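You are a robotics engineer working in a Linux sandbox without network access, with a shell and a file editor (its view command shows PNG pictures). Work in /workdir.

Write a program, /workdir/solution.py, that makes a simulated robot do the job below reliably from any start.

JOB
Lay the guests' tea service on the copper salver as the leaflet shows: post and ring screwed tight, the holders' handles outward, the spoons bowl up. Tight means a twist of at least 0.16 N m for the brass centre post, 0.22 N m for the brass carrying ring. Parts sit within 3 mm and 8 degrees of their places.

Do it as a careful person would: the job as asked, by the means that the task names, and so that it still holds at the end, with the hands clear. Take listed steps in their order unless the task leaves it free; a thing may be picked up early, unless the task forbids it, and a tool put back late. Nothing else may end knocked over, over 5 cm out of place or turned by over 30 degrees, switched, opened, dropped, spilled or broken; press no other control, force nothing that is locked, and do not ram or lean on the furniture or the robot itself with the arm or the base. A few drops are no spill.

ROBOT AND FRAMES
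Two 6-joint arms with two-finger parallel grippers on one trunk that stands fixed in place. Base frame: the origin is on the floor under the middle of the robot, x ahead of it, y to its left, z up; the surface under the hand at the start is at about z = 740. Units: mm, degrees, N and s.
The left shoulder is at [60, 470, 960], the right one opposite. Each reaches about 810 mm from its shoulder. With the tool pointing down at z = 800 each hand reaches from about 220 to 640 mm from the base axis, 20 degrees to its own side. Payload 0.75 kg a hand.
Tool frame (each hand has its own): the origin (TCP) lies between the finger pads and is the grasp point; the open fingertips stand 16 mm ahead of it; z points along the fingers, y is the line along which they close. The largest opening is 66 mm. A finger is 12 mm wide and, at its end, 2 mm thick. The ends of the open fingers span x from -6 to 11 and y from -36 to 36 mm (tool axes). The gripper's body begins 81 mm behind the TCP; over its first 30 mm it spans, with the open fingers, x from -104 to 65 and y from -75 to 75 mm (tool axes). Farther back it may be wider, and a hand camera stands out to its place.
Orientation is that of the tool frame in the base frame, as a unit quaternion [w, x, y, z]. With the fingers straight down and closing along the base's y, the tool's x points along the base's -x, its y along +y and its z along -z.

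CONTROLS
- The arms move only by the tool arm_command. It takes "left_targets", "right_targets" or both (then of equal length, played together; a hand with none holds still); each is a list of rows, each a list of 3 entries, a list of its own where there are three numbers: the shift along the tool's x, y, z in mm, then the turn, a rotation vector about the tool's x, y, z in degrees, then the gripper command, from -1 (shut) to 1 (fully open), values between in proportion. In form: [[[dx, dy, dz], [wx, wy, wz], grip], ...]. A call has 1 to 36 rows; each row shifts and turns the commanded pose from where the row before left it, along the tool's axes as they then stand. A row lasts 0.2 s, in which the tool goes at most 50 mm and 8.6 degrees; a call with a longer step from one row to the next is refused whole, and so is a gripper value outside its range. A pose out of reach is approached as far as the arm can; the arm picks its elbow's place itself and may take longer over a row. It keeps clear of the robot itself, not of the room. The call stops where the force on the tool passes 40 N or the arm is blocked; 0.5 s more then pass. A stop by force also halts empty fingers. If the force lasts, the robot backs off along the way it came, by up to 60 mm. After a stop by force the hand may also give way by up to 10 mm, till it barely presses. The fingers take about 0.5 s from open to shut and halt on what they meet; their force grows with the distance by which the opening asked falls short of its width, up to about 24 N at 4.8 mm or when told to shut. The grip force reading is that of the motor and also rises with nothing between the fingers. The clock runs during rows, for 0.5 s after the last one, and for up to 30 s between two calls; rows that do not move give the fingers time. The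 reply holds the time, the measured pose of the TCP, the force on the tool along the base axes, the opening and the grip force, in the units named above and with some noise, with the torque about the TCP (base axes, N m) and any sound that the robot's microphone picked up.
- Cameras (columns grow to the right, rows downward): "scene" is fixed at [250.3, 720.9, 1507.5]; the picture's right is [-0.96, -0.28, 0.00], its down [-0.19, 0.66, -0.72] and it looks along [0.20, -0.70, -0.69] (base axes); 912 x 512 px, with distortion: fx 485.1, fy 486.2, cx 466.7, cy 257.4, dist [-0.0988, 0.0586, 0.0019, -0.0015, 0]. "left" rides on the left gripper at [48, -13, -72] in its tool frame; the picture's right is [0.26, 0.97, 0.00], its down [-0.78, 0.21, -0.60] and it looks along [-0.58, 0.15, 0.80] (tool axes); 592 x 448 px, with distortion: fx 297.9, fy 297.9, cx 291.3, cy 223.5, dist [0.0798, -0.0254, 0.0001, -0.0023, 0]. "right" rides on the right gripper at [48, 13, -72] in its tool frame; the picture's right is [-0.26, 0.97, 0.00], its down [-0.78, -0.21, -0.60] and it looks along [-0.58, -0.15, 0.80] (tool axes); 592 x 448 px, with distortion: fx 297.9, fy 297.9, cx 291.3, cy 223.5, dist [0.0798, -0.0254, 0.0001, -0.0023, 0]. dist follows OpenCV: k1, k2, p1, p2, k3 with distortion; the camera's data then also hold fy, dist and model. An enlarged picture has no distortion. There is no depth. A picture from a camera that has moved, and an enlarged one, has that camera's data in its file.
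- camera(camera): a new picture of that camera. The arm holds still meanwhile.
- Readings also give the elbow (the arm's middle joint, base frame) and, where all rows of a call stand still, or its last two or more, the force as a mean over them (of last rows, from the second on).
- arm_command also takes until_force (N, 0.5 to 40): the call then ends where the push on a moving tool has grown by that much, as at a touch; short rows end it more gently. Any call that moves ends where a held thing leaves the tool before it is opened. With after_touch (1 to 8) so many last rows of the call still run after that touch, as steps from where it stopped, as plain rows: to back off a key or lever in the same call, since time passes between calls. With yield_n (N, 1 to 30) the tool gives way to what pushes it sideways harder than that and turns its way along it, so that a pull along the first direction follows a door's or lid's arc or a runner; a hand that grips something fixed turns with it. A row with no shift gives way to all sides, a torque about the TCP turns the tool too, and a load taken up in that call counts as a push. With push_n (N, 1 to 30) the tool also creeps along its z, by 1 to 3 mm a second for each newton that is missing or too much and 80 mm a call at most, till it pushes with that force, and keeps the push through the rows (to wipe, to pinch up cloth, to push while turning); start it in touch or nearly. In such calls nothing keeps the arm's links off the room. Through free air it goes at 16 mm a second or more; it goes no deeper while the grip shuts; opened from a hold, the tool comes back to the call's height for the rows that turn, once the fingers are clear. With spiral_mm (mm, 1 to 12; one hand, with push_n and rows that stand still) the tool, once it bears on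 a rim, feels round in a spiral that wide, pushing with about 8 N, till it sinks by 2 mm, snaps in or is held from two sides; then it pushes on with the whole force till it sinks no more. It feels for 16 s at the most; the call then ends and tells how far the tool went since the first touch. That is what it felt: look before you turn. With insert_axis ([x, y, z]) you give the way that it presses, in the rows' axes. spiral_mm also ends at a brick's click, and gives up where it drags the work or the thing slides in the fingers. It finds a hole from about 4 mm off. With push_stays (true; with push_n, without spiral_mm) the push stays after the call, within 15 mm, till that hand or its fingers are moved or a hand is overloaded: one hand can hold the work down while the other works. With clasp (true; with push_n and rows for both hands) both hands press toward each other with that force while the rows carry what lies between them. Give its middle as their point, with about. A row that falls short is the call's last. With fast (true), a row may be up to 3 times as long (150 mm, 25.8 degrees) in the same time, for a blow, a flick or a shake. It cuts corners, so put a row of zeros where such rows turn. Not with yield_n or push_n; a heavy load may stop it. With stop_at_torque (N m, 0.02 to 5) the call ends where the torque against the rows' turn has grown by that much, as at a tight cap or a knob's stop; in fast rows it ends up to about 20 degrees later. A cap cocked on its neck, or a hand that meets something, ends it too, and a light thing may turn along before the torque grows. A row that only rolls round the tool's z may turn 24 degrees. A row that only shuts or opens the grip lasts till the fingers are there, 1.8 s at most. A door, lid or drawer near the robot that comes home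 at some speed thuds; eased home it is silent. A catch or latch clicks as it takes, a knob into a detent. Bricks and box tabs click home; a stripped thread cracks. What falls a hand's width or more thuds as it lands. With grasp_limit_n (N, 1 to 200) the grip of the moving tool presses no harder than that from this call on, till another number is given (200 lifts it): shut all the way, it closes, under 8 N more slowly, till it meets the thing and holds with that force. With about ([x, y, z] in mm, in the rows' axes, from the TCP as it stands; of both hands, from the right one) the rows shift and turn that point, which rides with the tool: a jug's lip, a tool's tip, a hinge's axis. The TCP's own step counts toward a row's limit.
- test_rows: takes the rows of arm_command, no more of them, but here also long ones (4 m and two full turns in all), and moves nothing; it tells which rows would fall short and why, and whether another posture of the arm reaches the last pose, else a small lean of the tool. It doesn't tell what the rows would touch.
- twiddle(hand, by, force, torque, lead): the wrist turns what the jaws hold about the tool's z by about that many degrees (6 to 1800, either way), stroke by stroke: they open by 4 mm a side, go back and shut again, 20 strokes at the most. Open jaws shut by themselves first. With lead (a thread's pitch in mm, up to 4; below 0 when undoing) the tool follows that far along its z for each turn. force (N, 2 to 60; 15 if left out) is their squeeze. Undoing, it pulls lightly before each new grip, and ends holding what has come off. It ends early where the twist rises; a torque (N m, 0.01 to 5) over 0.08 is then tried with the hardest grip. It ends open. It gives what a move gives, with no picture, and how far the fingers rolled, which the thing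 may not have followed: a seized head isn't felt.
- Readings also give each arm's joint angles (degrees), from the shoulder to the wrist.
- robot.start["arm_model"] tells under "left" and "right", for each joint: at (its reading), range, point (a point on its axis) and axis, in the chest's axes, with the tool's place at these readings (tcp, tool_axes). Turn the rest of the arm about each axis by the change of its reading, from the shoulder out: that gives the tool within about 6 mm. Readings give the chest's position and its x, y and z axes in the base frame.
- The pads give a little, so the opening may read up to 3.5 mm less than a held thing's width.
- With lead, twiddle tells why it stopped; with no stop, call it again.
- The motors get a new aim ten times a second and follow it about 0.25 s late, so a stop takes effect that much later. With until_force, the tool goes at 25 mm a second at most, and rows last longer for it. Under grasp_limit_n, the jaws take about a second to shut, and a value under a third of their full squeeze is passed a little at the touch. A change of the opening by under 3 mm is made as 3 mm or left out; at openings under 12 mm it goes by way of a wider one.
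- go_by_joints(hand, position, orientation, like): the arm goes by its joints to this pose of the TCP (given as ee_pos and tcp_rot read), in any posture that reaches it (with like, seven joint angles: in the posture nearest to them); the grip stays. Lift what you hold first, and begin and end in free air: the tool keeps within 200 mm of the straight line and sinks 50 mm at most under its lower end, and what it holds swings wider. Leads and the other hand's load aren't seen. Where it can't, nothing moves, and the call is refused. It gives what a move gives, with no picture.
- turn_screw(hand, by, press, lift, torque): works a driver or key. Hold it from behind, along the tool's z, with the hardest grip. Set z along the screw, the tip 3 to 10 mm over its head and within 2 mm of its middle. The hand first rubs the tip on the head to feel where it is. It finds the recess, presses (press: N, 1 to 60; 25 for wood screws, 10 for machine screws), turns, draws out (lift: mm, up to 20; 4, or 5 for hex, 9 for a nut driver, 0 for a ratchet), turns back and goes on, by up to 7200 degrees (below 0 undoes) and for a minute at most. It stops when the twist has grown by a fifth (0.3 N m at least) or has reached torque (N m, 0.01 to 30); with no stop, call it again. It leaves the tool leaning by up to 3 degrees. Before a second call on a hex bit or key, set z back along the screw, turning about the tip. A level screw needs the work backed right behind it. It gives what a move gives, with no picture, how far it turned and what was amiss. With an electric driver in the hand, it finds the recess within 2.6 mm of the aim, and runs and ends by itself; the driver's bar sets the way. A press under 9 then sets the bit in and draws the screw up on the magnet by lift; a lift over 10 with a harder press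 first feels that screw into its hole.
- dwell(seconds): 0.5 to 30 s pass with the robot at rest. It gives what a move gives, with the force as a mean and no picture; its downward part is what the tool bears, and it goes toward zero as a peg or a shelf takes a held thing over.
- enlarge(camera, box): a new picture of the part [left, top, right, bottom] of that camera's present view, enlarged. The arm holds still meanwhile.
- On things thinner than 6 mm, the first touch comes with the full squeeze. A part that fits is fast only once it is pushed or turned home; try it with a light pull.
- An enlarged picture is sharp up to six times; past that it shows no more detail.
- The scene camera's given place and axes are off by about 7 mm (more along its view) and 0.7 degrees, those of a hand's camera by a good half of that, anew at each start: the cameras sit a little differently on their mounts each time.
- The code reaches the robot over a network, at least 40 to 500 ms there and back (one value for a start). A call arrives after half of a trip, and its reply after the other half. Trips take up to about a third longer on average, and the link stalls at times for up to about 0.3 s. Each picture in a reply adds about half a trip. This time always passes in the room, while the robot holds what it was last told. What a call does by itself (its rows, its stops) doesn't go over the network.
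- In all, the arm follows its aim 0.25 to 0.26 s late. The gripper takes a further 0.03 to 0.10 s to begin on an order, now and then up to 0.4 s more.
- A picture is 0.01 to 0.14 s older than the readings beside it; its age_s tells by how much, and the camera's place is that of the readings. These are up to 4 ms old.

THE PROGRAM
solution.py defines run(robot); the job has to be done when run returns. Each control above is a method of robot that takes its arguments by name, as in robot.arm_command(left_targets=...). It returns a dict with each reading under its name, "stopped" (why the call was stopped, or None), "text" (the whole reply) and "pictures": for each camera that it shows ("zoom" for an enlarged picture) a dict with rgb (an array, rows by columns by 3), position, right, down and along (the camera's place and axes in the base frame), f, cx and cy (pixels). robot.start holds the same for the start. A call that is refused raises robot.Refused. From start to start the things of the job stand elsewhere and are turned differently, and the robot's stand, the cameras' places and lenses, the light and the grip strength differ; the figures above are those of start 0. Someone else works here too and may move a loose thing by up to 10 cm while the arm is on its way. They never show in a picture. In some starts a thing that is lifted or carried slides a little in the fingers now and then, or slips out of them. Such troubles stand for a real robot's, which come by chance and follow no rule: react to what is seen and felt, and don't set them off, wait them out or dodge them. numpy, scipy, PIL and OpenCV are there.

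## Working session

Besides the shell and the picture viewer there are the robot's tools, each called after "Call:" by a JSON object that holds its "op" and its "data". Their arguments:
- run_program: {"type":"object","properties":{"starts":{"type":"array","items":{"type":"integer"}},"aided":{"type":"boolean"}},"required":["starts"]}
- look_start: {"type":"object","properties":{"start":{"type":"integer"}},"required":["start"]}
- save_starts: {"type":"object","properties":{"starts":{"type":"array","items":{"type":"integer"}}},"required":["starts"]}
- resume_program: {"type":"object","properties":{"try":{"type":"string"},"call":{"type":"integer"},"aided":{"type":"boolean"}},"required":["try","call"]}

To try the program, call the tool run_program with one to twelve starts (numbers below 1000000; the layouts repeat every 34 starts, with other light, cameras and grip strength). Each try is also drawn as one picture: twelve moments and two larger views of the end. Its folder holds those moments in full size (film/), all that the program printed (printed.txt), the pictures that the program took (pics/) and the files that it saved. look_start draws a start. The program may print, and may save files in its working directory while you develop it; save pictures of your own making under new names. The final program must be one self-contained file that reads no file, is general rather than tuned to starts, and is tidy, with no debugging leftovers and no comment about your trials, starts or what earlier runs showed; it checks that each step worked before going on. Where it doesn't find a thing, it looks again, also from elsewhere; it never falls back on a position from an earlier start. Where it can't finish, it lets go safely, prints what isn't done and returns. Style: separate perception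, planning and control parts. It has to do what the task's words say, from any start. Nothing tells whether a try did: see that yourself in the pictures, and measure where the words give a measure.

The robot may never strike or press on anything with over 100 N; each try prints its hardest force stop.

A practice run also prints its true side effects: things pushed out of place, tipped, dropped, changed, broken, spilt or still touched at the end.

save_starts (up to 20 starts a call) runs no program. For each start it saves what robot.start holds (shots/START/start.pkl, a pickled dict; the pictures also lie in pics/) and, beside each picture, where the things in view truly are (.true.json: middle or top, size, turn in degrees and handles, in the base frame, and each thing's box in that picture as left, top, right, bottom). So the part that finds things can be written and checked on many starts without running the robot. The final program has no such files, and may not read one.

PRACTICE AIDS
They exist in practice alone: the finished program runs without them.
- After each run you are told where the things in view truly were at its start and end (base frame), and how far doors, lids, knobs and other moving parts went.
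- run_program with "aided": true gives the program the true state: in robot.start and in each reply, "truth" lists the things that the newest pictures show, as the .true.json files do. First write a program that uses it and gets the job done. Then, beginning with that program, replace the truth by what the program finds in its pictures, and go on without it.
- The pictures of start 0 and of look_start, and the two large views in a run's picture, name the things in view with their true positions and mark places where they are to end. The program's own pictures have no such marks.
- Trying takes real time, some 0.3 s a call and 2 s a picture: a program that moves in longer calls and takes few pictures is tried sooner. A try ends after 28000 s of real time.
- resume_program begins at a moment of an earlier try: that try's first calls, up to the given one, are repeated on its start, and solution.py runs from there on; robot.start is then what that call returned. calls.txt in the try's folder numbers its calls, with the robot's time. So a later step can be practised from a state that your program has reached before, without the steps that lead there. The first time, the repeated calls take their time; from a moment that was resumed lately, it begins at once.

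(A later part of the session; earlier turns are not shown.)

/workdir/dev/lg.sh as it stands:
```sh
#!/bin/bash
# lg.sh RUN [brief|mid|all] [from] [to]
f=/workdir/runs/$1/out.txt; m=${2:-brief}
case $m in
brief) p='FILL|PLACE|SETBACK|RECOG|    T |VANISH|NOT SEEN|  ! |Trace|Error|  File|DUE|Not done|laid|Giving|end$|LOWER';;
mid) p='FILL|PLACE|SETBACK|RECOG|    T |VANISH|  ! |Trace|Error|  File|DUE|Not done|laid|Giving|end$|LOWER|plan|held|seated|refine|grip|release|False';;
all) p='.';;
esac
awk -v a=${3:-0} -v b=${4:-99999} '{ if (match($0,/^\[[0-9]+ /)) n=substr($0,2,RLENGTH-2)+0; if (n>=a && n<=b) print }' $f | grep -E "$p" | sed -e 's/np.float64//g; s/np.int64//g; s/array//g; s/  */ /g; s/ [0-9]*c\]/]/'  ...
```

```bash
cd /workdir; W=175 dev/lg.sh 027_start7 all 490 560 | grep -v locate | head -80
```

```text
[490 813s] seated ring [438.6 118.9 875.6] t0.2 y173 moved [-0.9 -0.3 -1.5] sup 0.73 [[103.0, 136.0]]
[490 813s] PLACE ring 0 off [-0.2 0.1 -2.4] tilt 0.2 yaw 173
[490 813s] checkpoint 490
[490 813s] FILL holder 0
[490 813s] plan ('holder', '[402. 315.3 752. ] t0.2 y90', 'left', (1.1), None)
[490 813s] grip ((885), 'w', (56.), ([399.95, 318.61, 797.67]), ([ 0.05, -0.07, -1. ]))
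[494 829s] refine holder [401.3 315.2 751.8] t0.4 y90 moved [-0.7 -0.1 -0.2] sup 0.77 [[317.0, 410.0]]
[494 829s] grip ((885), 'w', (56.), ([399.67, 318.58, 797.46]), ([ 0.04, -0.08, -1. ]))
[495 832s] slide 70.0 err [0.53 0.09 1.06] [0.2 0.07 0.51] F [1.4, -0.2, -0.1]
[496 833s] slide 70.0 err [-0.63 0.39 -0.02] [ 0.02 -0.07 0.48] F [-4.0, 1.4, -0.3]
[497 833s] refine holder [401.3 315.6 751.7] t0.3 y90 moved [-0.1 0.3 -0.1] sup 0.69 [[329.0, 475.0]]
[497 833s] settle 0 err [-0.82 0.41 -0.18]
[498 836s] slide 22.0 err [-0.73 -0.27 -0.3 ] [ 0.12 -0.04 0.31] F [-2.6, 1.4, -1.0]
[498 836s] settle 0 err [-0.73 -0.27 -0.3 ]
[499 838s] grip 0 gap 55.2 33.3
[500 840s] slide 70.0 err [-1.2 0.47 -1.53] [-0.1 -0.14 0.05] F [1.8, 0.4, -2.5]
[501 840s] held holder change [ 0.1 0.3 -0.5 0.2 -0.3 -0. ] foot [-0.5 0.2 45.3] [399.1 315.3 762.6] t0.6 y90 sup 0.68 [[363.0, 530.0]] gap 55.2
[501 840s] release (0, '[518.8 119.1 756. ] t0.0 y0', ([-0.08, -0.04, -1. ]))
[505 849s] held holder change [-0. -0. -0.2 0.3 0.8 0.4] foot [ 0.1 -0. 45.1] [518.7 118.2 774.7] t0.8 y-0 sup 0.62 [[332.0, 529.0]] gap 55.2
[505 849s] release (0, '[519.4 118.8 756. ] t0.0 y-0', ([-0.07, -0.03, -1. ]))
[509 856s] settle 3 err [ 2.45 -1.54 8.37]
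[510 857s] dip err [-0.01 1.06 -2.62] F [-1.4, 2.7, 3.0]
[511 858s] slide 22.0 err [0.91 0.59 1.75] [-0.54 0.13 0.18] F [-10.6, 7.7, 2.6]
[511 858s] LOWER short -0.7
[513 860s] grip 66.0 gap 66.0 0.0
[514 862s] slide 70.0 err [0.15 0.73 0.65] [ 0.04 -0.09 0.21] F [1.7, -1.5, -0.5]
[515 863s] grip 66.0 gap 66.0 0.1
[516 863s] seated holder [520.9 119. 754.3] t0.4 y98 moved [-0.2 -0.1 -0.9] sup 0.7 [[291.0, 415.0]]
[516 863s] PLACE holder None off [ 1. 0.4 -1.7] tilt 0.4 yaw 98
[516 863s] checkpoint 516
[516 863s] FILL holder 0
[516 863s] plan ('holder', '[488.4 315.6 752.4] t0.5 y90', 'left', (2.8), None)
[516 863s] grip ((1391), 'w', (2.6), ([466.35, 298.75, 798.03]), ([ 0.19, -0.18, -0.96]))
[520 873s] refine holder [490.2 315.3 751.7] t3.1 y92 moved [ 1.7 -0.3 -0.6] sup 0.81 [[242.0, 295.0]]
[520 873s] grip ((1391), 'w', (2.6), ([466.69, 298.2 , 796.59]), ([ 0.24, -0.19, -0.95]))
[521 876s] slide 70.0 err [ 0.53 -1.09 0.62] [-0.22 0.13 0.15] F [0.9, -0.6, -1.0]
[522 877s] slide 70.0 err [-0.9 0.5 0.1] [ 0.05 -0.2 0.08] F [-2.5, 0.8, 0.0]
[523 877s] refine holder [490.6 315.6 751.6] t3.4 y89 moved [ 0.4 0.2 -0.2] sup 0.75 [[258.0, 340.0]]
[526 882s] settle 3 err [ 0.45 -0.11 1.39]
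[527 884s] slide 22.0 err [-0.32 0.73 -0.74] [ 0.03 -0.19 0.07] F [1.4, 0.0, -1.2]
[527 884s] settle 0 err [-0.32 0.73 -0.74]
[528 885s] grip 0 gap 2.2 33.2
[529 887s] slide 70.0 err [-1.33 1.29 -1.85] [ 0.08 -0.34 -0.01] F [0.9, 0.3, -2.7]
[530 887s] held holder change [ 0.2 1. -0.2 -1.1 -0.7 2.1] foot [ -7. -25.5 45.2] [488.5 315.6 761.7] t2.0 y90 sup 0.72 [[270.0, 373.0]] gap 2.2
[530 887s] release (0, '[519.8 119.2 756. ] t0.0 y-0', ([-0.17, -0.2 , -0.96]))
[534 896s] held holder change [-0.1 -0. -1.4 -0.9 -0. 0.8] foot [ -6.8 -25. 44.2] [524. 118.9 788.6] t0.5 y-1 sup 0.72 [[276.0, 378.0]] gap 2.1
[534 896s] release (0, '[519.8 119.1 756. ] t0.0 y-0', ([-0.16, -0.21, -0.96]))
[535 899s] slide 70.0 err [ 5.05 -0.95 12.98] [1.24 0.02 0.33] F [2.3, -0.4, 11.2]
[536 899s] held holder change [ 0.4 0.2 -1.4 -0.7 0. -0.2] foot [ -6.4 -24.2 43.2] [524.4 118.8 789.5] t0.6 y-0 sup 0.72 [[277.0, 379.0]] gap 2.2
[536 899s] release (0, '[519.8 119. 756. ] t0.0 y-0', ([-0.15, -0.22, -0.96]))
[537 901s] slide 70.0 err [ 4.93 -0.79 14.77] [1.3 0.2 0.36] F [-1.9, 1.7, 10.9]
[538 901s] held holder change [ 0.2 0.1 -1.4 -1.3 -1.2 0.1] foot [ -7.1 -23.2 42.1] [524.4 119.8 790.5] t1.1 y-1 sup 0.71 [[278.0, 386.0]] gap 2.1
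[538 901s] release (0, '[519.8 119. 756. ] t0.0 y-0', ([-0.15, -0.25, -0.96]))
[539 903s] slide 70.0 err [ 5.16 0.13 16.08] [ 1.16 -0.19 0.78] F [-3.4, 3.4, 13.1]
[540 903s] held holder change [-0.5 -0.3 3.1 1.5 0.8 -1.2] foot [ -7.6 -24.4 44.7] [525.8 117.9 788.7] t2.5 y1 sup 0.72 [[269.0, 372.0]] gap 2.2
[540 903s] release (0, '[519.9 118.9 756. ] t0.0 y-0', ([-0.16, -0.23, -0.96]))
[541 906s] slide 70.0 err [ 5.14 -0.96 13.13] [ 1.43 0.3 -0.22] F [-1.2, 2.0, 8.4]
[542 906s] held holder change [ 0.4 0. -1.6 -0.7 -0.1 0.2] foot [ -7.2 -23.8 43.4] [524.6 118.5 789.4] t0.7 y-0 sup 0.71 [[271.0, 376.0]] gap 2.2
[542 906s] release (0, '[519.9 118.8 756. ] t0.0 y-0', ([-0.15, -0.24, -0.96]))
[543 908s] slide 70.0 err [ 4.99 -0.53 14.4 ] [1.24 0.01 0.24] F [-4.4, 3.7, 10.2]
[543 908s] SETBACK the holder doesn't come to rest over its place
Setback: the holder doesn't come to rest over its place.
[544 908s] held holder change [-0. -0. -0.1 -0.2 -0.1 -0. ] foot [ -7.3 -23.7 43.4] [524.8 118.2 789.5] t1.1 y-0 sup 0.7 [[267.0, 378.0]] gap 2.2
[544 908s] release (None, '[342.9 -87.2 752. ] t0.0 y0', ([-0.15, -0.24, -0.96]))
[548 917s] held holder change [ 0. -0.1 0.5 0. -0.6 -0.3] foot [ -7.8 -23.7 43.8] [341.8 -84.6 761.4] t0.7 y0 sup 0.75 [[283.0, 375.0]] gap 2.2
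[548 917s] release (None, '[342.9 -87.2 752. ] t0.0 y0', ([-0.16, -0.24, -0.96]))
[554 926s] settle 5 err [ 1.43 -2.45 8.63]
[555 928s] dip err [-0.12 0.18 -0.36] F [-5.8, 7.9, 2.8]
[555 928s] LOWER short -0.4
[557 930s] grip 15.6 gap 15.2 0.0
[558 932s] slide 70.0 err [ 0.74 -1.05 -0.32] [ 0.06 0.18 -0.16] F [2.5, -4.1, -0.1]
[559 933s] grip 40 gap 40.1 0.1
[559 933s] checkpoint 559
[559 933s] FILL holder 0
[559 933s] plan ('holder', '[574.4 315.4 752.2] t0.1 y90', 'left', (2.8), None)
[559 933s] grip ((1391), 'w', (2.6), ([552.58, 298.76, 798.08]), ([ 0.18, -0.18, -0.97]))
```

```bash
cd /workdir; cat src/c_perception.py | sed -n '/^class World/,$p'
```

```text
class World:
    """What is known of the table, and the views that show it as it now is. A thing in a hand isn't among its things."""

    def __init__(self):
        self.calibration, self.things, self.views = Calibration(), [], []

    def locate(self, view, held=None):
        """Finds the view's camera. What was measured against the mat or the salver follows their better estimates."""
        mat, salver = self.calibration.mat(), self.calibration.salver()
        seen = self.calibration.locate(view, self.things, held)
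        with_mat, with_salver = self.calibration.mat() @ inverse(mat), self.calibration.salver() @ inverse(salver)
        for thing in self.things:
            thing.pose = (with_mat if thing.place is None else with_salver) @ thing.pose
        for earlier in self.views:
            earlier.camera = with_mat @ earlier.camera
        return seen

    def of_kind(self, kind):
        return [thing for thing in self.things if thing.kind is kind]

    def others(self, thing):
        return [other for other in self.things if other is not thing]

    def missing(self):
        return [kind for kind in KINDS if len(self.of_kind(kind)) < kind.count]

    def at_place(self, kind, place):
        return next((thing for thing in self.of_kind(kind) if thing.place == place), None)

    def empty_sockets(self):
        """The poses of the salver's tubes and of the stands that have no spoon in them."""
        return [pose for pose in np.vstack([self.calibration.salver() @ TUBES, self.calibration.mat() @ STANDS])
                if all(norm(spoon.pose[:2, 3] - pose[:2, 3]) > 12 or tilt_of(spoon.pose) > 20 * DEG
                       for spoon in self.of_kind(SPOON))]

    def place_of(self, thing, slack=1.0):
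        """The number of the place on the salver that the thing's pose fits, or None; `slack` scales the tolerances."""
        for place, pose in enumerate(self.calibration.salver() @ LAYOUT[thing.kind]):
            local = inverse(pose) @ thing.pose
            x, y, z = carry(local, thing.kind.height / 2 * UP) - thing.kind.height / 2 * UP
            rise = THREAD_DEPTH if thing.kind in TIGHT and not thing.tight else 0
            angle = np.hypot(tilt_of(local), yaw_of(local) * (thing.kind is HOLDER))
            if np.hypot(x, y) < 2.4 * slack and -4 * slack < z < 3.2 * slack + rise and angle < 6.5 * DEG * slack:
                return place
        return None

    def beyond_mat(self, points):
        """How far points lie outside the mat along its x and y; negative inside."""
        local = carry(inverse(self.calibration.mat()), points)[..., :2]
        return np.maximum(MAT_EXTENT[0] - local, local - MAT_EXTENT[1])

    def level(self, points):
        """The height of the table, the mat or the salver's floor under the points."""
        on_salver = norm(points[..., :2] - self.calibration.salver()[:2, 3]) < SALVER_RADIUS
        return np.where(self.beyond_mat(points).max(-1) < 0, MAT_Z + SALVER_FLOOR * on_salver, TABLE_Z)

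    def bodies(self, without=None):
        """The shapes and poses of all that is known, but for one thing."""
        return ([(other.kind.shape, other.pose) for other in self.others(without)]
                + [(SALVER, self.calibration.salver()), (MAT, self.calibration.mat())])

    def occluders(self, view, thing=None):
        return [(shape, inverse(view.camera) @ pose) for shape, pose in self.bodies(thing)]


def fit_thing(world, views, kind, pose, spread, thing=None, search=0, frame=None):
    """Fits a thing's pose to the views. `spread` is the doubt about its shift and turn in a frame, or about its middle.

    With `search`, so many random poses are tried first. Returns the pose and the matches.
    """
    frame = shift(*carry(pose, kind.shape.centre)) if frame is None else frame
    backs, others = [inverse(view.camera) for view in views], [world.occluders(view, thing) for view in views]

    def moved(state):
        return frame @ to_pose(state) @ (inverse(frame) @ pose)

    def poses_of(state):
        return [back @ moved(state) for back in backs]

    def edges_at(poses):
        return [(view, view.visible_edges(kind.shape, seen, hiding)) for view, seen, hiding in zip(views, poses, others)]

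    zero, spread = np.zeros(6), np.array(spread, float)
    starts = [zero]
    if search:
        outlines = [thinned(kind.shape.edges(inverse(seen)[:3, 3], 2), TEMPLATE_SIZE) for seen in poses_of(zero)]
        starts += list(explore(lambda states: sum(map(View.response, views, outlines, poses_of(states))), zero,
                               np.diag(spread), search, 2))
    state, _, matches = max((fit(edges_at, poses_of, start, zero, np.diag(spread ** -2), (3, 2, 1.3, 1))
                             for start in starts),
                            key=lambda result: support(result[2]) - 0.004 * np.sum((result[0] / spread) ** 2))
    return moved(state), matches


def templates(kind, eyes):
    """Sets of edge samples of the kind for viewpoints in its own frame, from a table by direction."""
    towards = unit(eyes - kind.shape.centre)
    keys = (np.round(np.arccos(np.clip(towards[:, 2], -1, 1)) / (10 * DEG)).astype(int) * 24
            + np.round(np.arctan2(towards[:, 1], towards[:, 0]) / (15 * DEG)).astype(int) % 24)
    present, index = np.unique(keys, return_inverse=True)
    for key in set(present.tolist()) - set(kind.templates):
        eye = carry(turn(Z, key % 24 * 15 * DEG) @ turn(Y, key // 24 * 10 * DEG), 300 * UP) + kind.shape.centre
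        samples = kind.shape.edges(eye, EDGE_SPACING)
        share = np.cumsum(samples[:, 6]) / samples[:, 6].sum()
        kind.templates[key] = samples[np.searchsorted(share, (np.arange(TEMPLATE_SIZE) + 0.5) / TEMPLATE_SIZE)]
        kind.templates[key][:, 6] = 1
    return np.array([kind.templates[key] for key in present.tolist()], np.float32), index


def evidence(views, kind, poses, stride=1):
    """How well the views bear out the kind at each of the poses, from every stride-th sample of its templates."""
    total, middles = np.zeros(len(poses)), carry(poses, kind.shape.centre)
    for view in views:
        back = inverse(view.camera)
        ahead = carry(back, middles)
        pixels = view.project(ahead)
        chosen = np.flatnonzero((ahead[:, 2] > 40) & (norm(ahead) < 480) & np.all((pixels > 0) & (pixels < view.size), 1))
        for part in np.array_split(chosen, len(chosen) // 8000 + 1) if len(chosen) else ():
            eyes = np.einsum("nji,nj->ni", poses[part, :3, :3], view.camera[:3, 3] - poses[part, :3, 3])
            table, index = templates(kind, eyes)
            total[part] += view.response(table[:, ::stride][index], back @ poses[part], TOLL) * np.minimum(1, 300 / norm(ahead[part]))
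    return total


def rest_turns(kind, lean):
    """The orientations in which a thing of the kind may rest with that lean."""
    if lean % 180 == 0:
        return turn(Z, circle(12)[:6] if kind.period == np.pi else np.zeros(1)) @ turn(X, lean * DEG)
    spins = (np.pi / 2 + np.array([-0.9, 0.9]) * np.pi / 2) if kind is HOLDER else np.zeros(1)
    heading, spin = grid(circle(30), spins)
    return turn(Z, heading) @ turn(X, lean * DEG) @ turn(Z, spin)


def stood(kind, turns, spots, levels):
    """Poses with the given orientations, their middles over the spots and their lowest points at the levels."""
    middle, lowest = carry(turns, kind.shape.centre), carry(turns, kind.hull)[..., 2].min(-1)
    return shift(spots[:, 0, None] - middle[:, 0], spots[:, 1, None] - middle[:, 1], levels[:, None] - lowest) @ turns


def rest_poses(world, kind, lean, spots):
    """The poses in which a loose thing may rest over the spots, also propped on the mat's edge."""
    turns = rest_turns(kind, lean)
    poses = [stood(kind, turns, spots, world.level(spots))]
    beyond, mat = world.beyond_mat(spots), world.calibration.mat()
    outward = np.sign(carry(inverse(mat), spots)[:, :2])
    for axis, side, prop in itertools.product((X, Y), (-1, 1), (12 * DEG, 24 * DEG)):
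        near = spots[(np.abs(beyond[:, axis] - 12) < 22) & (beyond[:, 1 - axis] < 15) & (outward[:, axis] == side)]
        tipped = turned_about(np.zeros(3), np.cross(UP, mat[:3, axis] * side) * prop) @ turns
        poses.append(stood(kind, tipped, near, np.full(len(near), TABLE_Z)))
    return np.concatenate([group.reshape(-1, 4, 4) for group in poses])


def settled(world, kind, pose):
    """The pose set exactly into a rest on flat ground if it is close to one, else None."""
    lean = min(kind.rests, key=lambda rest: abs(rest * DEG - tilt_of(pose))) * DEG
    middle = carry(pose, kind.shape.centre)
    rest = turned_about(middle, unit(np.cross(UP, pose[:3, 2])) * (lean - tilt_of(pose))) @ pose
    if kind.period == np.pi and np.sin(lean) > 0.5:
        rest = rest @ turn(Z, -np.arctan(rest[2, 0] / rest[2, 1]))
    points = carry(rest, kind.hull)
    gaps = points[:, 2] - world.level(points)
    flat = np.ptp(world.level(np.vstack([points[gaps < gaps.min() + 0.5].mean(0), middle]))) == 0
    return shift(z=-gaps.min()) @ rest if flat and abs(lean - tilt_of(pose)) < 5 * DEG and abs(gaps.min()) < 4 else None


LOOSE_SPREAD = (4, 4, 3, 6 * DEG, 6 * DEG, 12 * DEG)
RESTING_SPREAD = (4, 4, 0.4, 0.4 * DEG, 0.4 * DEG, 12 * DEG)
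FOUND = 0.5             # the least support with which a thing counts as seen


def refine(world, views, kind, pose, thing=None, search=300):
    """Fits a loose thing near the pose, as resting flat if the views allow it. Returns the pose and its matches."""
    merits = {view: view.sees(carry(inverse(view.camera) @ pose, kind.skin[::10])).mean()
              * (1 - norm(view.camera[:3, 3] - pose[:3, 3]) / 600) for view in views}
    views = sorted((view for view in views if merits[view] > max(0.08, 0.5 * max(merits.values()))), key=merits.get)[-3:]
    if not views:
        return pose, np.zeros((1, 2))
    if kind is HOLDER and tilt_of(pose) < 40 * DEG and search:
        spun = pose @ turn(Z, circle(72))
        pose = spun[sum(view.response(HANDLE_EDGES, inverse(view.camera) @ spun) for view in views).argmax()]
    pose, matches = fit_thing(world, views, kind, pose, LOOSE_SPREAD, thing, search)
    rest = settled(world, kind, pose)
    if rest is not None:
        rest, rest_matches = fit_thing(world, views, kind, rest, RESTING_SPREAD, thing)
        if support(rest_matches) > support(matches) - 0.06:
            return rest, rest_matches
    return pose, matches


def overlaps(kind, pose, thing):
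    """Whether a thing of the kind at the pose would take up another one's room."""
    inner = kind.shape.centre + 0.7 * (kind.skin[::4] - kind.shape.centre)
    points = carry(inverse(thing.pose) @ pose, inner)
    return np.mean(np.all(points @ thing.kind.faces[:, :3].T + thing.kind.faces[:, 3] < 0, 1)) > 0.12


def busy_spots(world, views, low, high, step=4.0):
    """The spots of a region of the mat's frame that no view shows to be bare and that some view shows at all."""
    x, y = grid(np.arange(low[0], high[0], step), np.arange(low[1], high[1], step))
    spots = carry(world.calibration.mat(), np.column_stack([x, y, np.full(len(x), 8.0)]))
    bare, shown = np.zeros(len(spots), bool), np.zeros(len(spots), bool)
    for view in views:
        maps, ahead = view.response_maps(), carry(inverse(view.camera), spots)
        to_edge = cv2.distanceTransform(((maps.max(0) < 30) & maps.any(0)).astype(np.uint8), cv2.DIST_L2, 3)
        column, row = np.clip(view.project(ahead), 0, view.size - 1).astype(int).T
        seen = maps[:, row, column].any(0) & (ahead[:, 2] > 40) & (norm(ahead) < 480)
        bare |= seen & (to_edge[row, column] * ahead[:, 2] / view.focal > 30)
        shown |= seen
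    return spots[shown & ~bare]


def distinctness(world, views, kind, pose):
    """How well the edges of a thing at the pose stand out from clutter; nothing for a glass without its blue band."""
    responses, weights, tints = [0.0], [1.0], [[-1.0]]
    for view in views:
        seen = inverse(view.camera) @ pose
        samples = view.visible_edges(kind.shape, seen, world.occluders(view), 2)
        if norm(seen[:3, 3]) < 450 and len(samples) > 20:
            band = carry(seen, GLASS_BAND)
            columns, rows = view.project(band[view.sees(band)]).round().astype(int).T
            responses, weights = responses + [view.response(samples, seen[None])[0]], weights + [samples[:, 6].sum()]
            tints.append(view.features[rows, columns, 1])
    return np.average(responses, weights=weights) * (kind is not GLASS or np.percentile(np.concatenate(tints), 85) > 0.03)


def detect(world, views, kind, lean, spots):
    """Adds to the world the things of the kind with that lean which the views show, while some are missing."""
    for thing in world.things:
        if thing.place is None and thing.kind is not SPOON:
            spots = spots[norm(spots[:, :2] - thing.middle[:2]) > 0.75 * thing.kind.hull[:, 1].max() + 4]
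    if not len(spots) or len(world.of_kind(kind)) >= kind.count:
        return
    poses = rest_poses(world, kind, lean, spots)
    poses = poses[np.argsort(-evidence(views, kind, poses, 6))[:max(3000, len(poses) // 40)]]
    scores = evidence(views, kind, poses)
    candidates = []
    for _ in range(kind.count - len(world.of_kind(kind)) + 4):
        if not len(poses) or scores.max() < 0.03:
            break
        pose = poses[scores.argmax()]
        apart = norm(carry(poses, kind.shape.centre) - carry(pose, kind.shape.centre)) > 14
        poses, scores = poses[apart], scores[apart]
        pose, matches = refine(world, views, kind, pose)
        if support(matches) > 0.9 * FOUND and matches[:, 0].sum() > 25:
            candidates.append((support(matches) + distinctness(world, views, kind, pose), pose))
    for merit, pose in sorted(candidates, key=lambda candidate: -candidate[0]):
        if (merit > 0.88 and len(world.of_kind(kind)) < kind.count
                and not any(overlaps(kind, pose, thing) for thing in world.things)):
            world.things.append(Thing(kind, pose))
            for view in views:
                view.discount(kind.shape, pose)


def fit_spoon(world, views, socket, thing=None):
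    """Fits a spoon that stands in a stand or a tube, however it is turned. Returns the pose and its matches."""
    lean, heading, spin = grid(np.array([0, 4 * DEG]), circle(6), circle(24)[:12])
    poses = socket @ turn(Z, heading) @ turn(X, lean) @ turn(Z, spin - heading)
    return fit_thing(world, views, SPOON, poses[evidence(views, SPOON, poses).argmax()],
                     (2, 2, 1, 2.5 * DEG, 2.5 * DEG, 10 * DEG), thing, 300)


def fit_seated(world, views, kind, pose, thing=None):
    """Fits a thing that stands near the pose, in or on another one. Returns its pose and the matches."""
    if kind is SPOON:
        return fit_spoon(world, views, shift(*pose[:3, 3]), thing)
    if kind.period:
        spun = pose @ turn(Z, np.linspace(-0.5, 0.5, 72) * kind.period)
        pose = spun[evidence(views, kind, spun).argmax()]
    return fit_thing(world, views, kind, pose, (2, 2, 3, 3 * DEG, 3 * DEG, 6 * DEG), thing, 300)


def measure(world, views, thing):
    """Corrects the pose of a known thing from the views. Returns whether they show it there."""
    if thing.place is not None or thing.kind is SPOON and tilt_of(thing.pose) < 20 * DEG:
        pose, matches = fit_seated(world, views, thing.kind, thing.pose, thing)
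    else:
        pose, matches = refine(world, views, thing.kind, thing.pose, thing)
    if support(matches) > FOUND:
        thing.pose = pose
    return support(matches) > FOUND


def vanished(world, view):
    """The known things of which the view should show a good part, and that aren't there."""
    gone = []
    for thing in world.things:
        pose = inverse(view.camera) @ thing.pose
        if norm(pose[:3, 3]) < 330 and view.sees(carry(pose, thing.kind.skin[::10])).mean() > 0.6:
            samples = view.visible_edges(thing.kind.shape, pose, world.occluders(view, thing))
            if samples[:, 6].sum() > 60:
                distance, clarity, _ = view.misfit(samples, pose, 2.0)
                if samples[:, 6] @ (clarity * (np.abs(distance) < 2)) < FOUND * samples[:, 6].sum():
                    fitted = fit_thing(world, [view], thing.kind, thing.pose, LOOSE_SPREAD, thing, 300)
                    gone += [thing] * int(support(fitted[1]) < 0.7 * FOUND)
    return gone


USUAL_RESTS = ((HOLDER, 0), (DISH, 0), (LID, 0), (GLASS, 0), (POST, 0), (RING, 0), (RING, 99), (GLASS, 86))


def recognise(world, low, high, anyhow):
    """Adds the missing things that the world's views show in a region of the mat's frame.

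    With `anyhow`, they may also be on the salver, or lie in a way that only a fall brings about.
    """
    salver = world.calibration.salver()
    seats = [(SPOON, socket) for socket in world.empty_sockets() if anyhow or norm((socket - salver)[:2, 3]) > SALVER_RADIUS]
    seats += [(kind, pose) for kind in KINDS[:-1] if anyhow
              for place, pose in enumerate(salver @ LAYOUT[kind]) if not world.at_place(kind, place)]
    for kind, seat in seats:
        if kind in world.missing():
            pose, matches = fit_seated(world, world.views, kind, seat)
            if support(matches) > FOUND * (1 if anyhow else 0.85):
                world.things.append(Thing(kind, pose))
                world.things[-1].place = world.place_of(world.things[-1])
    spots = busy_spots(world, world.views, low, high)
    for view, (shape, pose) in itertools.product(world.views, world.bodies()):
        view.discount(shape, pose)
    x, y, _ = carry(inverse(world.calibration.mat()), spots).T
    pictured = (x > LEAFLET_FOOT - 8) & (y > LEAFLET_SPAN[0]) & (y < LEAFLET_SPAN[1] - 75)
    spots = spots[~pictured & (anyhow | (norm(spots[:, :2] - salver[:2, 3]) > SALVER_RADIUS + 8))]
    unusual = tuple((kind, lean) for kind in KINDS for lean in kind.rests if (kind, lean) not in USUAL_RESTS + ((SPOON, 0),))
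    for kind, lean in USUAL_RESTS + unusual * anyhow:
        detect(world, world.views, kind, lean, spots)


HELD_SPREAD = (2.5, 0.8, 2, 3 * DEG, 5 * DEG, 5 * DEG)


def fit_held(world, view, kind, in_hand):
    """The pose in the tool's frame of a thing between the fingers, near the given one; None if it isn't seen there."""
    for looseness, search in ((1, 300), (2.2, 3000), (5, 10000)):
        pose, matches = fit_thing(world, [view], kind, view.tool @ in_hand, looseness * np.array(HELD_SPREAD),
                                  search=search, frame=view.tool)
        width, middle = pinch(carry(inverse(view.tool) @ pose, kind.fine_skin), view.opening + 8)
        if support(matches) > 0.42 + 0.03 * looseness and abs(width - view.opening) < 5 and abs(middle) < 3:
            return inverse(view.tool) @ pose
    return None
```

```bash
cd /workdir; dev/lg.sh 027_start2 brief | grep -v "    T \| T \|LOWER short [-0-2]" | cut -c1-120| awk '/FILL/{f=$0; next} {print}' | head -90
```

```text
[37 79s] PLACE spoon None off [ 3.4 -96.4 -5.3] tilt 5.7 yaw 47
[37 79s] PLACE spoon None off [ -28.1 -123.5 -4.2] tilt 2.8 yaw 29
[37 79s] PLACE spoon None off [ -56.2 -155.1 -4.9] tilt 6.8 yaw 45
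[37 79s] PLACE spoon None off [ -85.7 -185.1 -5.3] tilt 6.5 yaw 43
[37 79s] RECOGNISE [-200. -445.] [262. 485.] False 16 views; missing [] 
[64 140s] PLACE post None off [-132.1 -114.2 -11.9] tilt 0.2 yaw 15
[87 180s] LOWER short 4.8
[195 318s] PLACE post 0 off [ 0.6 -0.4 -0.5] tilt 0.6 yaw -119
[208 345s] ! arm_command stopped in row 5 (left hand): the held thing left the tool; the commanded pose is now the measu
[208 345s] SETBACK the left arm was stopped: stopped in row 5 (left hand): the held thing left the tool; the commanded p
[219 370s] RECOGNISE [-212.45 -277.78] [ -52.45 -117.78] True 3 views; missing [] 
[250 420s] PLACE dish 0 off [-0. 0.3 -0.4] tilt 0.5 yaw -0
[272 456s] ! arm_command stopped in row 3 (right hand): the held thing left the tool; the commanded pose is now the meas
[272 456s] SETBACK the right arm was stopped: stopped in row 3 (right hand): the held thing left the tool; the commanded
[282 471s] RECOGNISE [ -87.49 -277.92] [ 72.51 -117.92] True 3 views; missing [] 
[307 509s] PLACE ring None off [-126.4 -141.7 -126.1] tilt 0.2 yaw -1
[349 570s] LOWER short 3.6
[519 785s] PLACE ring 0 off [ 0.4 -0.7 -0.3] tilt 0.8 yaw 176
[552 839s] PLACE holder 3 off [-0. -0.2 -0.7] tilt 1.6 yaw -0
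[587 893s] PLACE holder None off [ 0.1 -0.3 -1. ] tilt 2.1 yaw -110
[620 936s] SETBACK the holder doesn't come to rest over its place
[667 1003s] SETBACK the holder doesn't come to rest over its place
[730 1090s] SETBACK the holder doesn't come to rest over its place
[786 1169s] ! arm_command stopped in row 6 (left hand): the held thing left the tool; the commanded pose is now the meas
[786 1169s] SETBACK the left arm was stopped: stopped in row 6 (left hand): the held thing left the tool; the commanded 
[799 1196s] PLACE holder 0 off [-0. 0.6 -0.3] tilt 1.2 yaw -2
[799 1196s] RECOGNISE [ -42.73 -164.89] [117.27 -4.89] True 4 views; missing [] 
[823 1238s] PLACE holder 2 off [-0.4 1.3 -1.7] tilt 2.2 yaw 0
[835 1267s] SETBACK the hand doesn't come to rest before the holder
[861 1304s] PLACE holder 1 off [-1.1 -0.4 -0.5] tilt 3.1 yaw 1
[889 1346s] VANISHED [('holder', '[465. 117.8 755.7] t1.2 y-3')]
[889 1346s] SETBACK the holder isn't where it was
[899 1364s] RECOGNISE [ 0.25 -79.82] [160.25 80.18] True 3 views; missing ['holder']
[916 1406s] RECOGNISE [ -69.75 -149.82] [230.25 150.18] True 9 views; missing [] 
[955 1467s] PLACE holder None off [119.6 -92.1 -4.8] tilt 0.3 yaw 50
[994 1525s] PLACE holder None off [-0. -0.3 -0.9] tilt 3.3 yaw 42
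[1022 1559s] PLACE holder None off [ 0.6 -1.1 -0.3] tilt 5.6 yaw -97
[1057 1605s] PLACE holder 0 off [ 1. -0.7 -1.3] tilt 2.5 yaw -5
[1089 1648s] PLACE glass 0 off [ 0.4 -0.6 -1.7] tilt 0.9 yaw 104
[1113 1688s] PLACE glass 2 off [-0.9 1.2 -1.6] tilt 0.4 yaw 105
[1140 1736s] PLACE glass 1 off [ 0.7 -1.5 -1.8] tilt 0.4 yaw -128
[1178 1796s] PLACE lid 3 off [ 1.2 1. -1.1] tilt 0.9 yaw -128
[1208 1841s] PLACE lid 0 off [ 2. -0.9 -2.4] tilt 0.2 yaw -15
[1245 1898s] PLACE lid 2 off [-1.7 1.1 -0.5] tilt 1.1 yaw -23
[1279 1948s] PLACE lid None off [ 80.3 -115.2 -97.9] tilt 0.2 yaw 105
[1311 2003s] PLACE lid 1 off [ 0.7 -0.9 -1.6] tilt 0.9 yaw -1
[1318 2016s] SETBACK the spoon isn't where it was
[1327 2039s] PLACE spoon None off [ 4.4 -100.3 -5.2] tilt 5.7 yaw 51
[1327 2039s] RECOGNISE [ 60.57 -215.93] [220.57 -55.93] True 3 views; missing [] 
[1350 2083s] LOWER short 38.6
[1364 2101s] LOWER short 39.1
[1390 2135s] LOWER short 6.3
[1431 2189s] SETBACK the spoon doesn't go in
[1453 2219s] LOWER short 33.1
[1487 2264s] LOWER short 8.9
[1497 2276s] LOWER short 9.9
[1510 2293s] SETBACK the spoon doesn't go in
[1583 2386s] SETBACK the spoon isn't where it was
[1593 2404s] RECOGNISE [-13.16 -11.18] [146.84 148.82] True 3 views; missing ['spoon']
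[1610 2443s] RECOGNISE [-83.16 -81.18] [216.84 218.82] True 9 views; missing ['spoon']
[1635 2506s] RECOGNISE [-200. -445.] [262. 485.] True 20 views; missing ['spoon']
[1656 2578s] RECOGNISE [-200. -445.] [262. 485.] True 30 views; missing ['spoon']
[1683 2666s] RECOGNISE [-200. -445.] [262. 485.] True 41 views; missing ['spoon']
[1694 2712s] SETBACK the spoon isn't where it was
[1703 2735s] PLACE spoon None off [ 8.2 -101.3 -4.1] tilt 4.0 yaw 121
[1703 2735s] RECOGNISE [ 63.02 -301.23] [ 223.02 -141.23] True 3 views; missing ['spoon'] 
[1722 2778s] PLACE spoon None off [ -50.8 -161.2 -4.8] tilt 8.4 yaw 41
[1722 2778s] RECOGNISE [ -6.98 -371.23] [293.02 -71.23] True 10 views; missing [] 
[1725 2795s] SETBACK the spoon isn't where it was
[1735 2820s] RECOGNISE [ 64.72 -215.77] [224.72 -55.77] True 4 views; missing ['spoon']
[1752 2864s] RECOGNISE [ -5.28 -285.77] [294.72 14.23] True 11 views; missing ['spoon']
[1775 2917s] RECOGNISE [-200. -445.] [262. 485.] True 22 views; missing ['spoon']
[1797 2990s] RECOGNISE [-200. -445.] [262. 485.] True 31 views; missing ['spoon']
[1823 3072s] RECOGNISE [-200. -445.] [262. 485.] True 43 views; missing ['spoon']
[1827 3105s] SETBACK the spoon isn't where it was
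[1837 3128s] RECOGNISE [ 60.22 -298.05] [ 220.22 -138.05] True 3 views; missing ['spoon']
[1853 3166s] RECOGNISE [ -9.78 -368.05] [290.22 -68.05] True 9 views; missing ['spoon']
[1877 3220s] PLACE spoon None off [ -54.4 -159.8 -5.3] tilt 7.5 yaw 43
[1877 3220s] RECOGNISE [-200. -445.] [262. 485.] True 19 views; missing ['spoon'] 
[1898 3291s] RECOGNISE [-200. -445.] [262. 485.] True 29 views; missing ['spoon']
[1927 3374s] RECOGNISE [-200. -445.] [262. 485.] True 41 views; missing ['spoon']
[1934 3416s] SETBACK the spoon isn't where it was
[1943 3438s] PLACE spoon None off [ 1.9 -2.9 0.3] tilt 2.7 yaw 107
[1943 3438s] PLACE spoon None off [ -53. -160.3 -5.7] tilt 7.3 yaw 47
[1943 3438s] RECOGNISE [ 60.11 -300.5 ] [ 220.11 -140.5 ] True 3 views; missing [] 
[1949 3455s] SETBACK the spoon isn't where it was
[1957 3471s] PLACE spoon None off [-1.1 -4.3 -0.2] tilt 2.6 yaw -105
[1957 3471s] RECOGNISE [ -8.22 -145.56] [151.78 14.44] True 3 views; missing [] 
[1963 3487s] SETBACK the spoon isn't where it was
Not done: 4 x spoon
```

```bash
cd /workdir; cat dev/show.py; cat dev/rp.py; sed -n '/^def make_holder/,/^def make_glass/p' src/b_models.py; python3 dev/show.py 027_start2 587 994 1022 1057
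```

```text
from rp import *
r=sys.argv[1]; ims=[]; k=float(os.environ.get('K',1.3))
for n in sys.argv[2:]:
    w,v,held=look(r,int(n)); items=world_items(w)
    if held:
        ih=fit_held(w,v,*held); items.append((held[0].shape,v.tool@(held[1] if ih is None else ih),(0,0,255) if ih is None else (0,255,255)))
    im=overlay(v,v.rgb,[] if os.environ.get('RAW') else items,k); cv2.putText(im,n,(5,25),0,.9,(0,0,255),2); ims.append(im)
montage(ims,'/workdir/v/m.png',int(os.environ.get('C',2)))
# replay helpers: from rp import *
import sys,os,glob
exec(open('/workdir/dev/core.py').read()); exec(open('/workdir/dev/harness.py').read())
sys.path.insert(0,'/workdir'); from montage import montage
def rundir(r):
    if isinstance(r,str) and '_' in r: return '/workdir/runs/'+r
    return glob.glob(f'/workdir/runs/{int(r):03d}_*')[0]
def look(r,n,locate=True):
    d=rundir(r); cal,things,held,hand,joints,opening,f,c=load(f'{d}/look_{n}.pkl')
    rgb=cv2.imread(f'{d}/look_{n}.png')[...,::-1]; v=View(hand,dict(rgb=rgb,f=f,cx=c[0],cy=c[1]),joints,opening); v.rgb=rgb; v.call=n
    w=World(); w.calibration,w.things=cal,things
    if locate: v.ok=w.locate(v,held)
    return w,v,held
def looks(r): return sorted(int(f.split('_')[-1][:-4]) for f in glob.glob(rundir(r)+'/look_*.pkl'))
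def crop(im,v,p,half,k):
    u=(v.project(carry(inverse(v.camera),p))*k).astype(int); x0=int(np.clip(u[0]-half,0,max(0,im.shape[1]-2*half))); y0=int(np.clip(u[1]-half,0,max(0,im.shape[0]-2*half))); return im[y0:y0+2*half,x0:x0+2*half]
def survey(r,lo,hi):
    vs=[]
    for n in looks(r):
        if lo<=n<=hi:
            w,v,held=look(r,n); vs.append((v,w.calibration.mat()))
    for v,m in vs: v.camera=w.calibration.mat()@inverse(m)@v.camera
    w.views=[v for v,m in vs]; return w
def make_holder():
    body = [(0, 0), (20, 0), (20, 9.2), (28, 9.2), (28, 42)]
    bends = [(28, 16.8), (43.8, 18.4), (48.3, 22.7), (48.3, 35.8), (43.8, 40.2), (28, 39.1)]
    handle = [rod(a, b, 2.4) for a, b in zip(bends, bends[1:])]
    walls = [Site([26.7 * np.cos(a), 26.7 * np.sin(a), 37], 2.6, [a, a + np.pi], 6, 1.5, 1.0, slack=3.0, spare=13)
             for a in np.outer([1, -1], [90, 120, 135, 145, 150, 155, 160]).ravel() * DEG]
    return Kind("holder", 4, [Piece(body + [(26.4, 42), (25.5, 40.7), (25.5, 13), (0, 13)])] + handle,
                [Site((0, 0, 31), 56, circle(24)), Site((0, 0, 36), 56, circle(24), 6, 0.4)] + walls, (0, 90, 180), 2 * np.pi,
                bulk=[Piece(body + [(25.4, 42)])] + handle)


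def make_glass():
```

View /workdir/v/m.png

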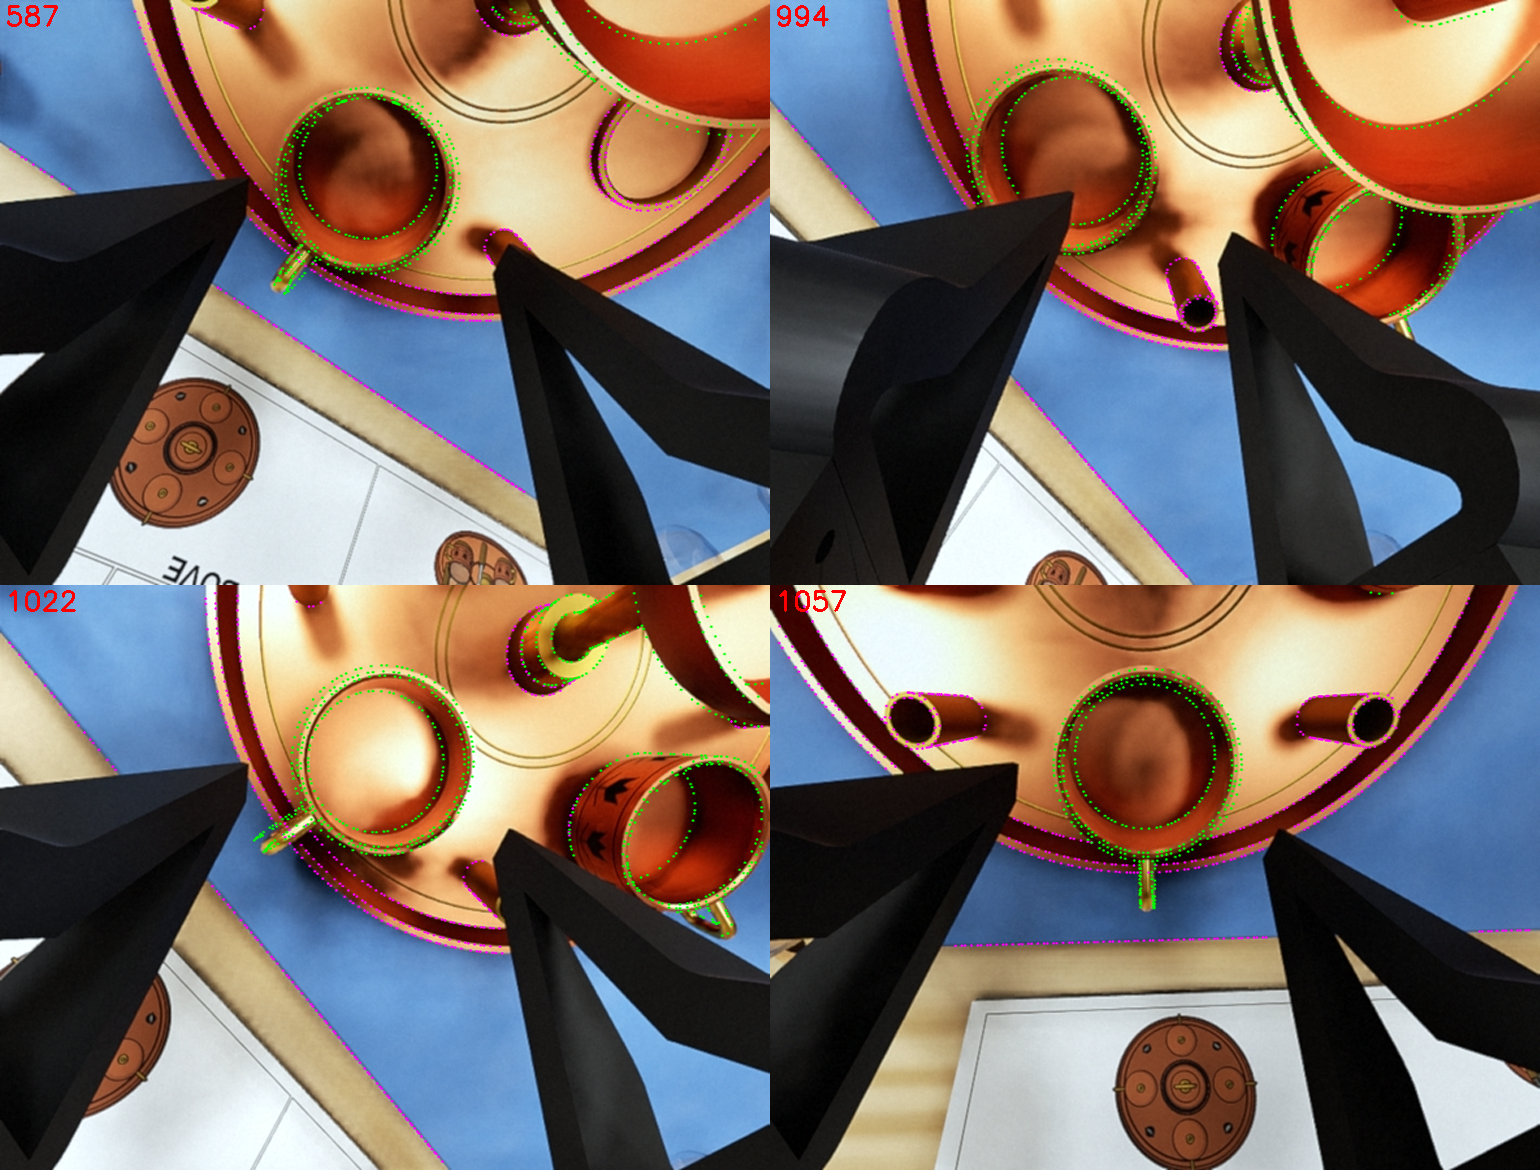

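```bash
cd /workdir; sed -n '1,/^class Calibration/p' src/c_perception.py
```

```text
# ======================================================================================================================
# Perception
# ======================================================================================================================

RANDOM = np.random.default_rng(0)
DIRECTIONS = 8          # edge directions that the response maps tell apart
TEMPLATE_SIZE = 64
TOLL = 15               # the response that clutter gives by chance, which mustn't add up over many views


class View:
    """One undistorted picture of a hand's camera. `mount` and `camera` are filled in by the calibration."""

    def __init__(self, hand, picture, joints, opening):
        self.hand, self.joints, self.opening = hand, joints, opening
        self.focal, self.centre = float(picture["f"]), np.array([picture["cx"], picture["cy"]], np.float32)
        self.size = np.array(picture["rgb"].shape[1::-1])
        image = cv2.GaussianBlur(picture["rgb"].astype(np.float32), (0, 0), 0.6)
        red, green, blue = cv2.split(image)
        total = red + green + blue + 40
        self.features = cv2.merge([np.sqrt(total / 3 - 5) * 0.094, (blue - red) / total * 1.5, (green - red) / total * 2.5])
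        self.mount = self.camera = self.maps = self.salver_due = None

    @property
    def tool(self):
        return self.camera @ inverse(self.mount)

    def project(self, points):
        return self.focal * points[..., :2] / np.maximum(points[..., 2:], 1) + self.centre

    def sees(self, points):
        """Whether points of the camera's frame are in the picture and not behind a finger."""
        pixels = self.project(points)
        seen = (points[:, 2] > 20) & np.all((pixels > 5) & (pixels < self.size - 6), 1)
        seen[seen] = ~fingers_hide(carry(self.mount, points[seen]), self.mount[:3, 3], self.opening, 0.9)
        return seen

    def visible_edges(self, shape, pose, others=(), pixels_apart=4.0):
        """The edge samples in view of a shape at a pose in the camera's frame, behind others (shape, pose)."""
        eye = inverse(pose)[:3, 3]
        samples = shape.edges(eye, pixels_apart * norm(eye - shape.centre) / self.focal)
        samples = samples[self.sees(carry(pose, samples[:, :3]))]
        for other, other_pose in others:
            back = inverse(other_pose)
            samples = samples[~other.hides(carry(back @ pose, samples[:, :3]), back[:3, 3])]
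        return samples

    def nearest_edges(self, pixels, along, spread):
        """For each pixel, how far across its direction the most likely edge lies, and how clear that edge is."""
        across = np.column_stack([along[:, 1], -along[:, 0]])
        reach = np.ceil(2.5 * spread) + 2
        offsets = np.arange(-reach, reach + 0.1, 0.5)
        taps = (pixels[:, None, None] + offsets[:, None, None] * across[:, None, None]
                + np.array([-1.5, 0, 1.5])[:, None] * along[:, None, None]).reshape(len(pixels), -1, 2)
        profile = cv2.remap(self.features, taps.astype(np.float32), None, cv2.INTER_LINEAR,
                            borderMode=cv2.BORDER_REPLICATE).reshape(len(pixels), -1, 3, 3).mean(2)
        slope, offsets = norm(profile[:, 2:] - profile[:, :-2]), offsets[2:-2]
        before, here, after = slope[:, :-2], slope[:, 1:-1], slope[:, 2:]
        merit = ((here >= after) & (here > before)) * here / (here + 0.06) * np.exp(-0.5 * (offsets / spread) ** 2)
        best = np.arange(len(pixels)), merit.argmax(1)
        before, here, after = before[best], here[best], after[best]
        distance = offsets[best[1]] + 0.25 * (before - after) / np.minimum(before - 2 * here + after, -1e-9)
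        found = merit[best] > 0
        return np.where(found, distance, 0), found * here ** 2 / (here ** 2 + 0.04 ** 2)

    def misfit(self, samples, pose, spread):
        """Each sample's distance to its edge in the picture, the edge's clarity and the distance's rate of change."""
        points, tangents = carry(pose, samples[:, :3]), samples[:, 3:6] @ pose[:3, :3].T
        slant = points[:, :2] / points[:, 2:]
        along = unit(tangents[:, :2] - slant * tangents[:, 2:])
        distance, clarity = self.nearest_edges(self.project(points), along, spread)
        rate = np.column_stack([along[:, 1], -along[:, 0], along[:, 0] * slant[:, 1] - along[:, 1] * slant[:, 0]])
        rate = (rate * self.focal / points[:, 2:]) @ pose[:3, :3]
        return distance, clarity, np.hstack([rate, np.cross(samples[:, :3], rate)])

    def response_maps(self):
        """For each direction, by how many per cent an edge near each pixel beats chance; zero on the fingers."""
        if self.maps is None:
            gx, gy = (cv2.Sobel(self.features, cv2.CV_32F, dx, 1 - dx) / 8 for dx in (1, 0))
            xx, yy, xy = (cv2.GaussianBlur(product.sum(2), (0, 0), 0.9) for product in (gx * gx, gy * gy, gx * gy))
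            power, angle = np.hypot(xx - yy, 2 * xy), np.arctan2(2 * xy, xx - yy)
            strength = power / (power + 0.015 ** 2) * power / (xx + yy + 1e-9)
            maps = np.array([cv2.GaussianBlur(cv2.dilate(strength * np.maximum(-np.cos(angle - double), 0) ** 2,
                                                         np.ones((3, 3))), (0, 0), 1.3) for double in circle(DIRECTIONS)])
            maps -= 0.15 + 0.6 * cv2.blur(maps.mean(0), (15, 15))
            columns, rows = np.meshgrid(*(np.linspace(0, size - 1, size // 6) for size in self.size))
            rays = np.column_stack([(np.column_stack([columns.ravel(), rows.ravel()]) - self.centre) / self.focal,
                                    np.ones(rows.size)])
            clear = self.sees(300 * rays).reshape(rows.shape) if self.mount is not None else np.ones(rows.shape)
            self.maps = (100 * maps * (cv2.resize(clear.astype(np.float32), tuple(self.size.tolist())) > 0.9)).astype(np.int8)
            self.maps[:, [0, -1]] = self.maps[:, :, [0, -1]] = 0
        return self.maps

    def discount(self, shape, pose):
        """Takes the edges of a known shape at a pose out of the response maps."""
        pose, known = inverse(self.camera) @ pose, np.zeros(self.size[::-1], np.uint8)
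        if self.sees(carry(pose, shape.rims[::9, :3])).any():
            columns, rows = self.project(carry(pose, self.visible_edges(shape, pose, (), 1.5)[:, :3])).round().astype(int).T
            known[rows, columns] = 1
            known = cv2.dilate(known, np.ones((5, 5), np.uint8)) > 0
            self.response_maps()[:, known] = np.minimum(self.response_maps()[:, known], TOLL)

    def response(self, samples, poses, toll=0):
        """The mean response of edge samples (one set, or a set for each pose) at poses in the camera's frame.

        Each sample that is in view pays a `toll`.
        """
        samples, poses = samples.astype(np.float32, copy=False), poses.astype(np.float32)
        points = poses[:, :3, :3] @ np.swapaxes(samples[..., :3], -1, -2) + poses[:, :3, 3:]
        tangents = poses[:, :3, :3] @ np.swapaxes(samples[..., 3:6], -1, -2)
        depth = np.maximum(points[:, 2], 1)
        x, y = points[:, 0] / depth, points[:, 1] / depth
        angle = np.arctan2(tangents[:, 1] - y * tangents[:, 2], tangents[:, 0] - x * tangents[:, 2])
        width, height = self.size.tolist()
        index = ((angle * (DIRECTIONS / np.pi) + (DIRECTIONS + 0.5)).astype(np.int32) % DIRECTIONS * height
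                 + np.clip(y * self.focal + (self.centre[1] + 0.5), 0, height - 1).astype(np.int32)) * width
        index += np.clip(x * self.focal + (self.centre[0] + 0.5), 0, width - 1).astype(np.int32)
        responses = self.response_maps().ravel()[index]
        return np.sum((responses - np.int8(toll) * (responses != 0)) * samples[..., 6], 1) / (100 * samples[..., 6].sum(-1))


def fit(edges_at, poses_of, start, mean, information, spreads):
    """Gauss-Newton on the distances between modelled and pictured edges, with a normal prior on the parameters.

    poses_of(parameters) lists poses in a camera's frame; edges_at(poses) lists the view and the edge samples of each.
    Returns the parameters, their information matrix, and for each pose the weights of matched and of visible samples.
    """
    state, nudges = start.copy(), np.vstack([np.zeros(len(start)), 1e-5 * np.eye(len(start))])
    for spread in spreads:
        terms = edges_at(poses_of(state))
        for _ in range(2):
            total, pull, matches = information.copy(), information @ (mean - state), []
            for (view, samples), poses in zip(terms, poses_of(state + nudges)):
                if len(samples) < 4:
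                    matches.append((0.0, 0.0))
                    continue
                distance, clarity, rate = view.misfit(samples, poses[0], spread)
                weight = samples[:, 6] * clarity / (1 + (distance / (0.8 * spread)) ** 2) ** 2
                weight *= min(1, 130 / (weight.sum() + 1e-9)) / spread ** 2
                rate = rate @ to_step(inverse(poses[0]) @ poses[1:]).T / 1e-5
                total += rate.T @ (rate * weight[:, None])
                pull += rate.T @ (weight * distance)
                matches.append((samples[:, 6] @ (clarity * (np.abs(distance) < 1)), samples[:, 6].sum()))
            state = state + np.linalg.solve(total, pull)
    return state, total, np.array(matches)


def support(matches):
    """The share of the visible edge samples that lie on edges of the pictures; low where few are visible."""
    matched, visible = np.reshape(matches, (-1, 2)).sum(0)
    return matched / (visible + 4)


def explore(score, mean, spread, count, keep):
    """A random search about the mean, which then narrows; returns the best few parameter sets."""
    trials = mean + np.vstack([np.zeros(len(mean)), RANDOM.normal(size=(count, len(mean))) @ spread.T])
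    best = trials[np.argsort(-np.concatenate([score(part) for part in np.array_split(trials, count // 5000 + 1)]))[:16]]
    for scale in (0.3, 0.15, 0.07, 0.03):
        trials = best[:, None] + scale * RANDOM.normal(size=(len(best), 40, len(mean))) @ spread.T
        trials[:, 0] = best
        scores = score(trials.reshape(-1, len(mean))).reshape(len(best), -1)
        best = trials[np.arange(len(best)), scores.argmax(1)]
    return best[np.argsort(-scores.max(1))[:keep]]


def carry_samples(pose, samples, weight):
    return np.column_stack([carry(pose, samples[:, :3]), samples[:, 3:6] @ pose[:3, :3].T, weight * samples[:, 6]])


def thinned(samples, count):
    return samples[np.linspace(0, len(samples) - 1, count).astype(int)]


class Calibration:
```

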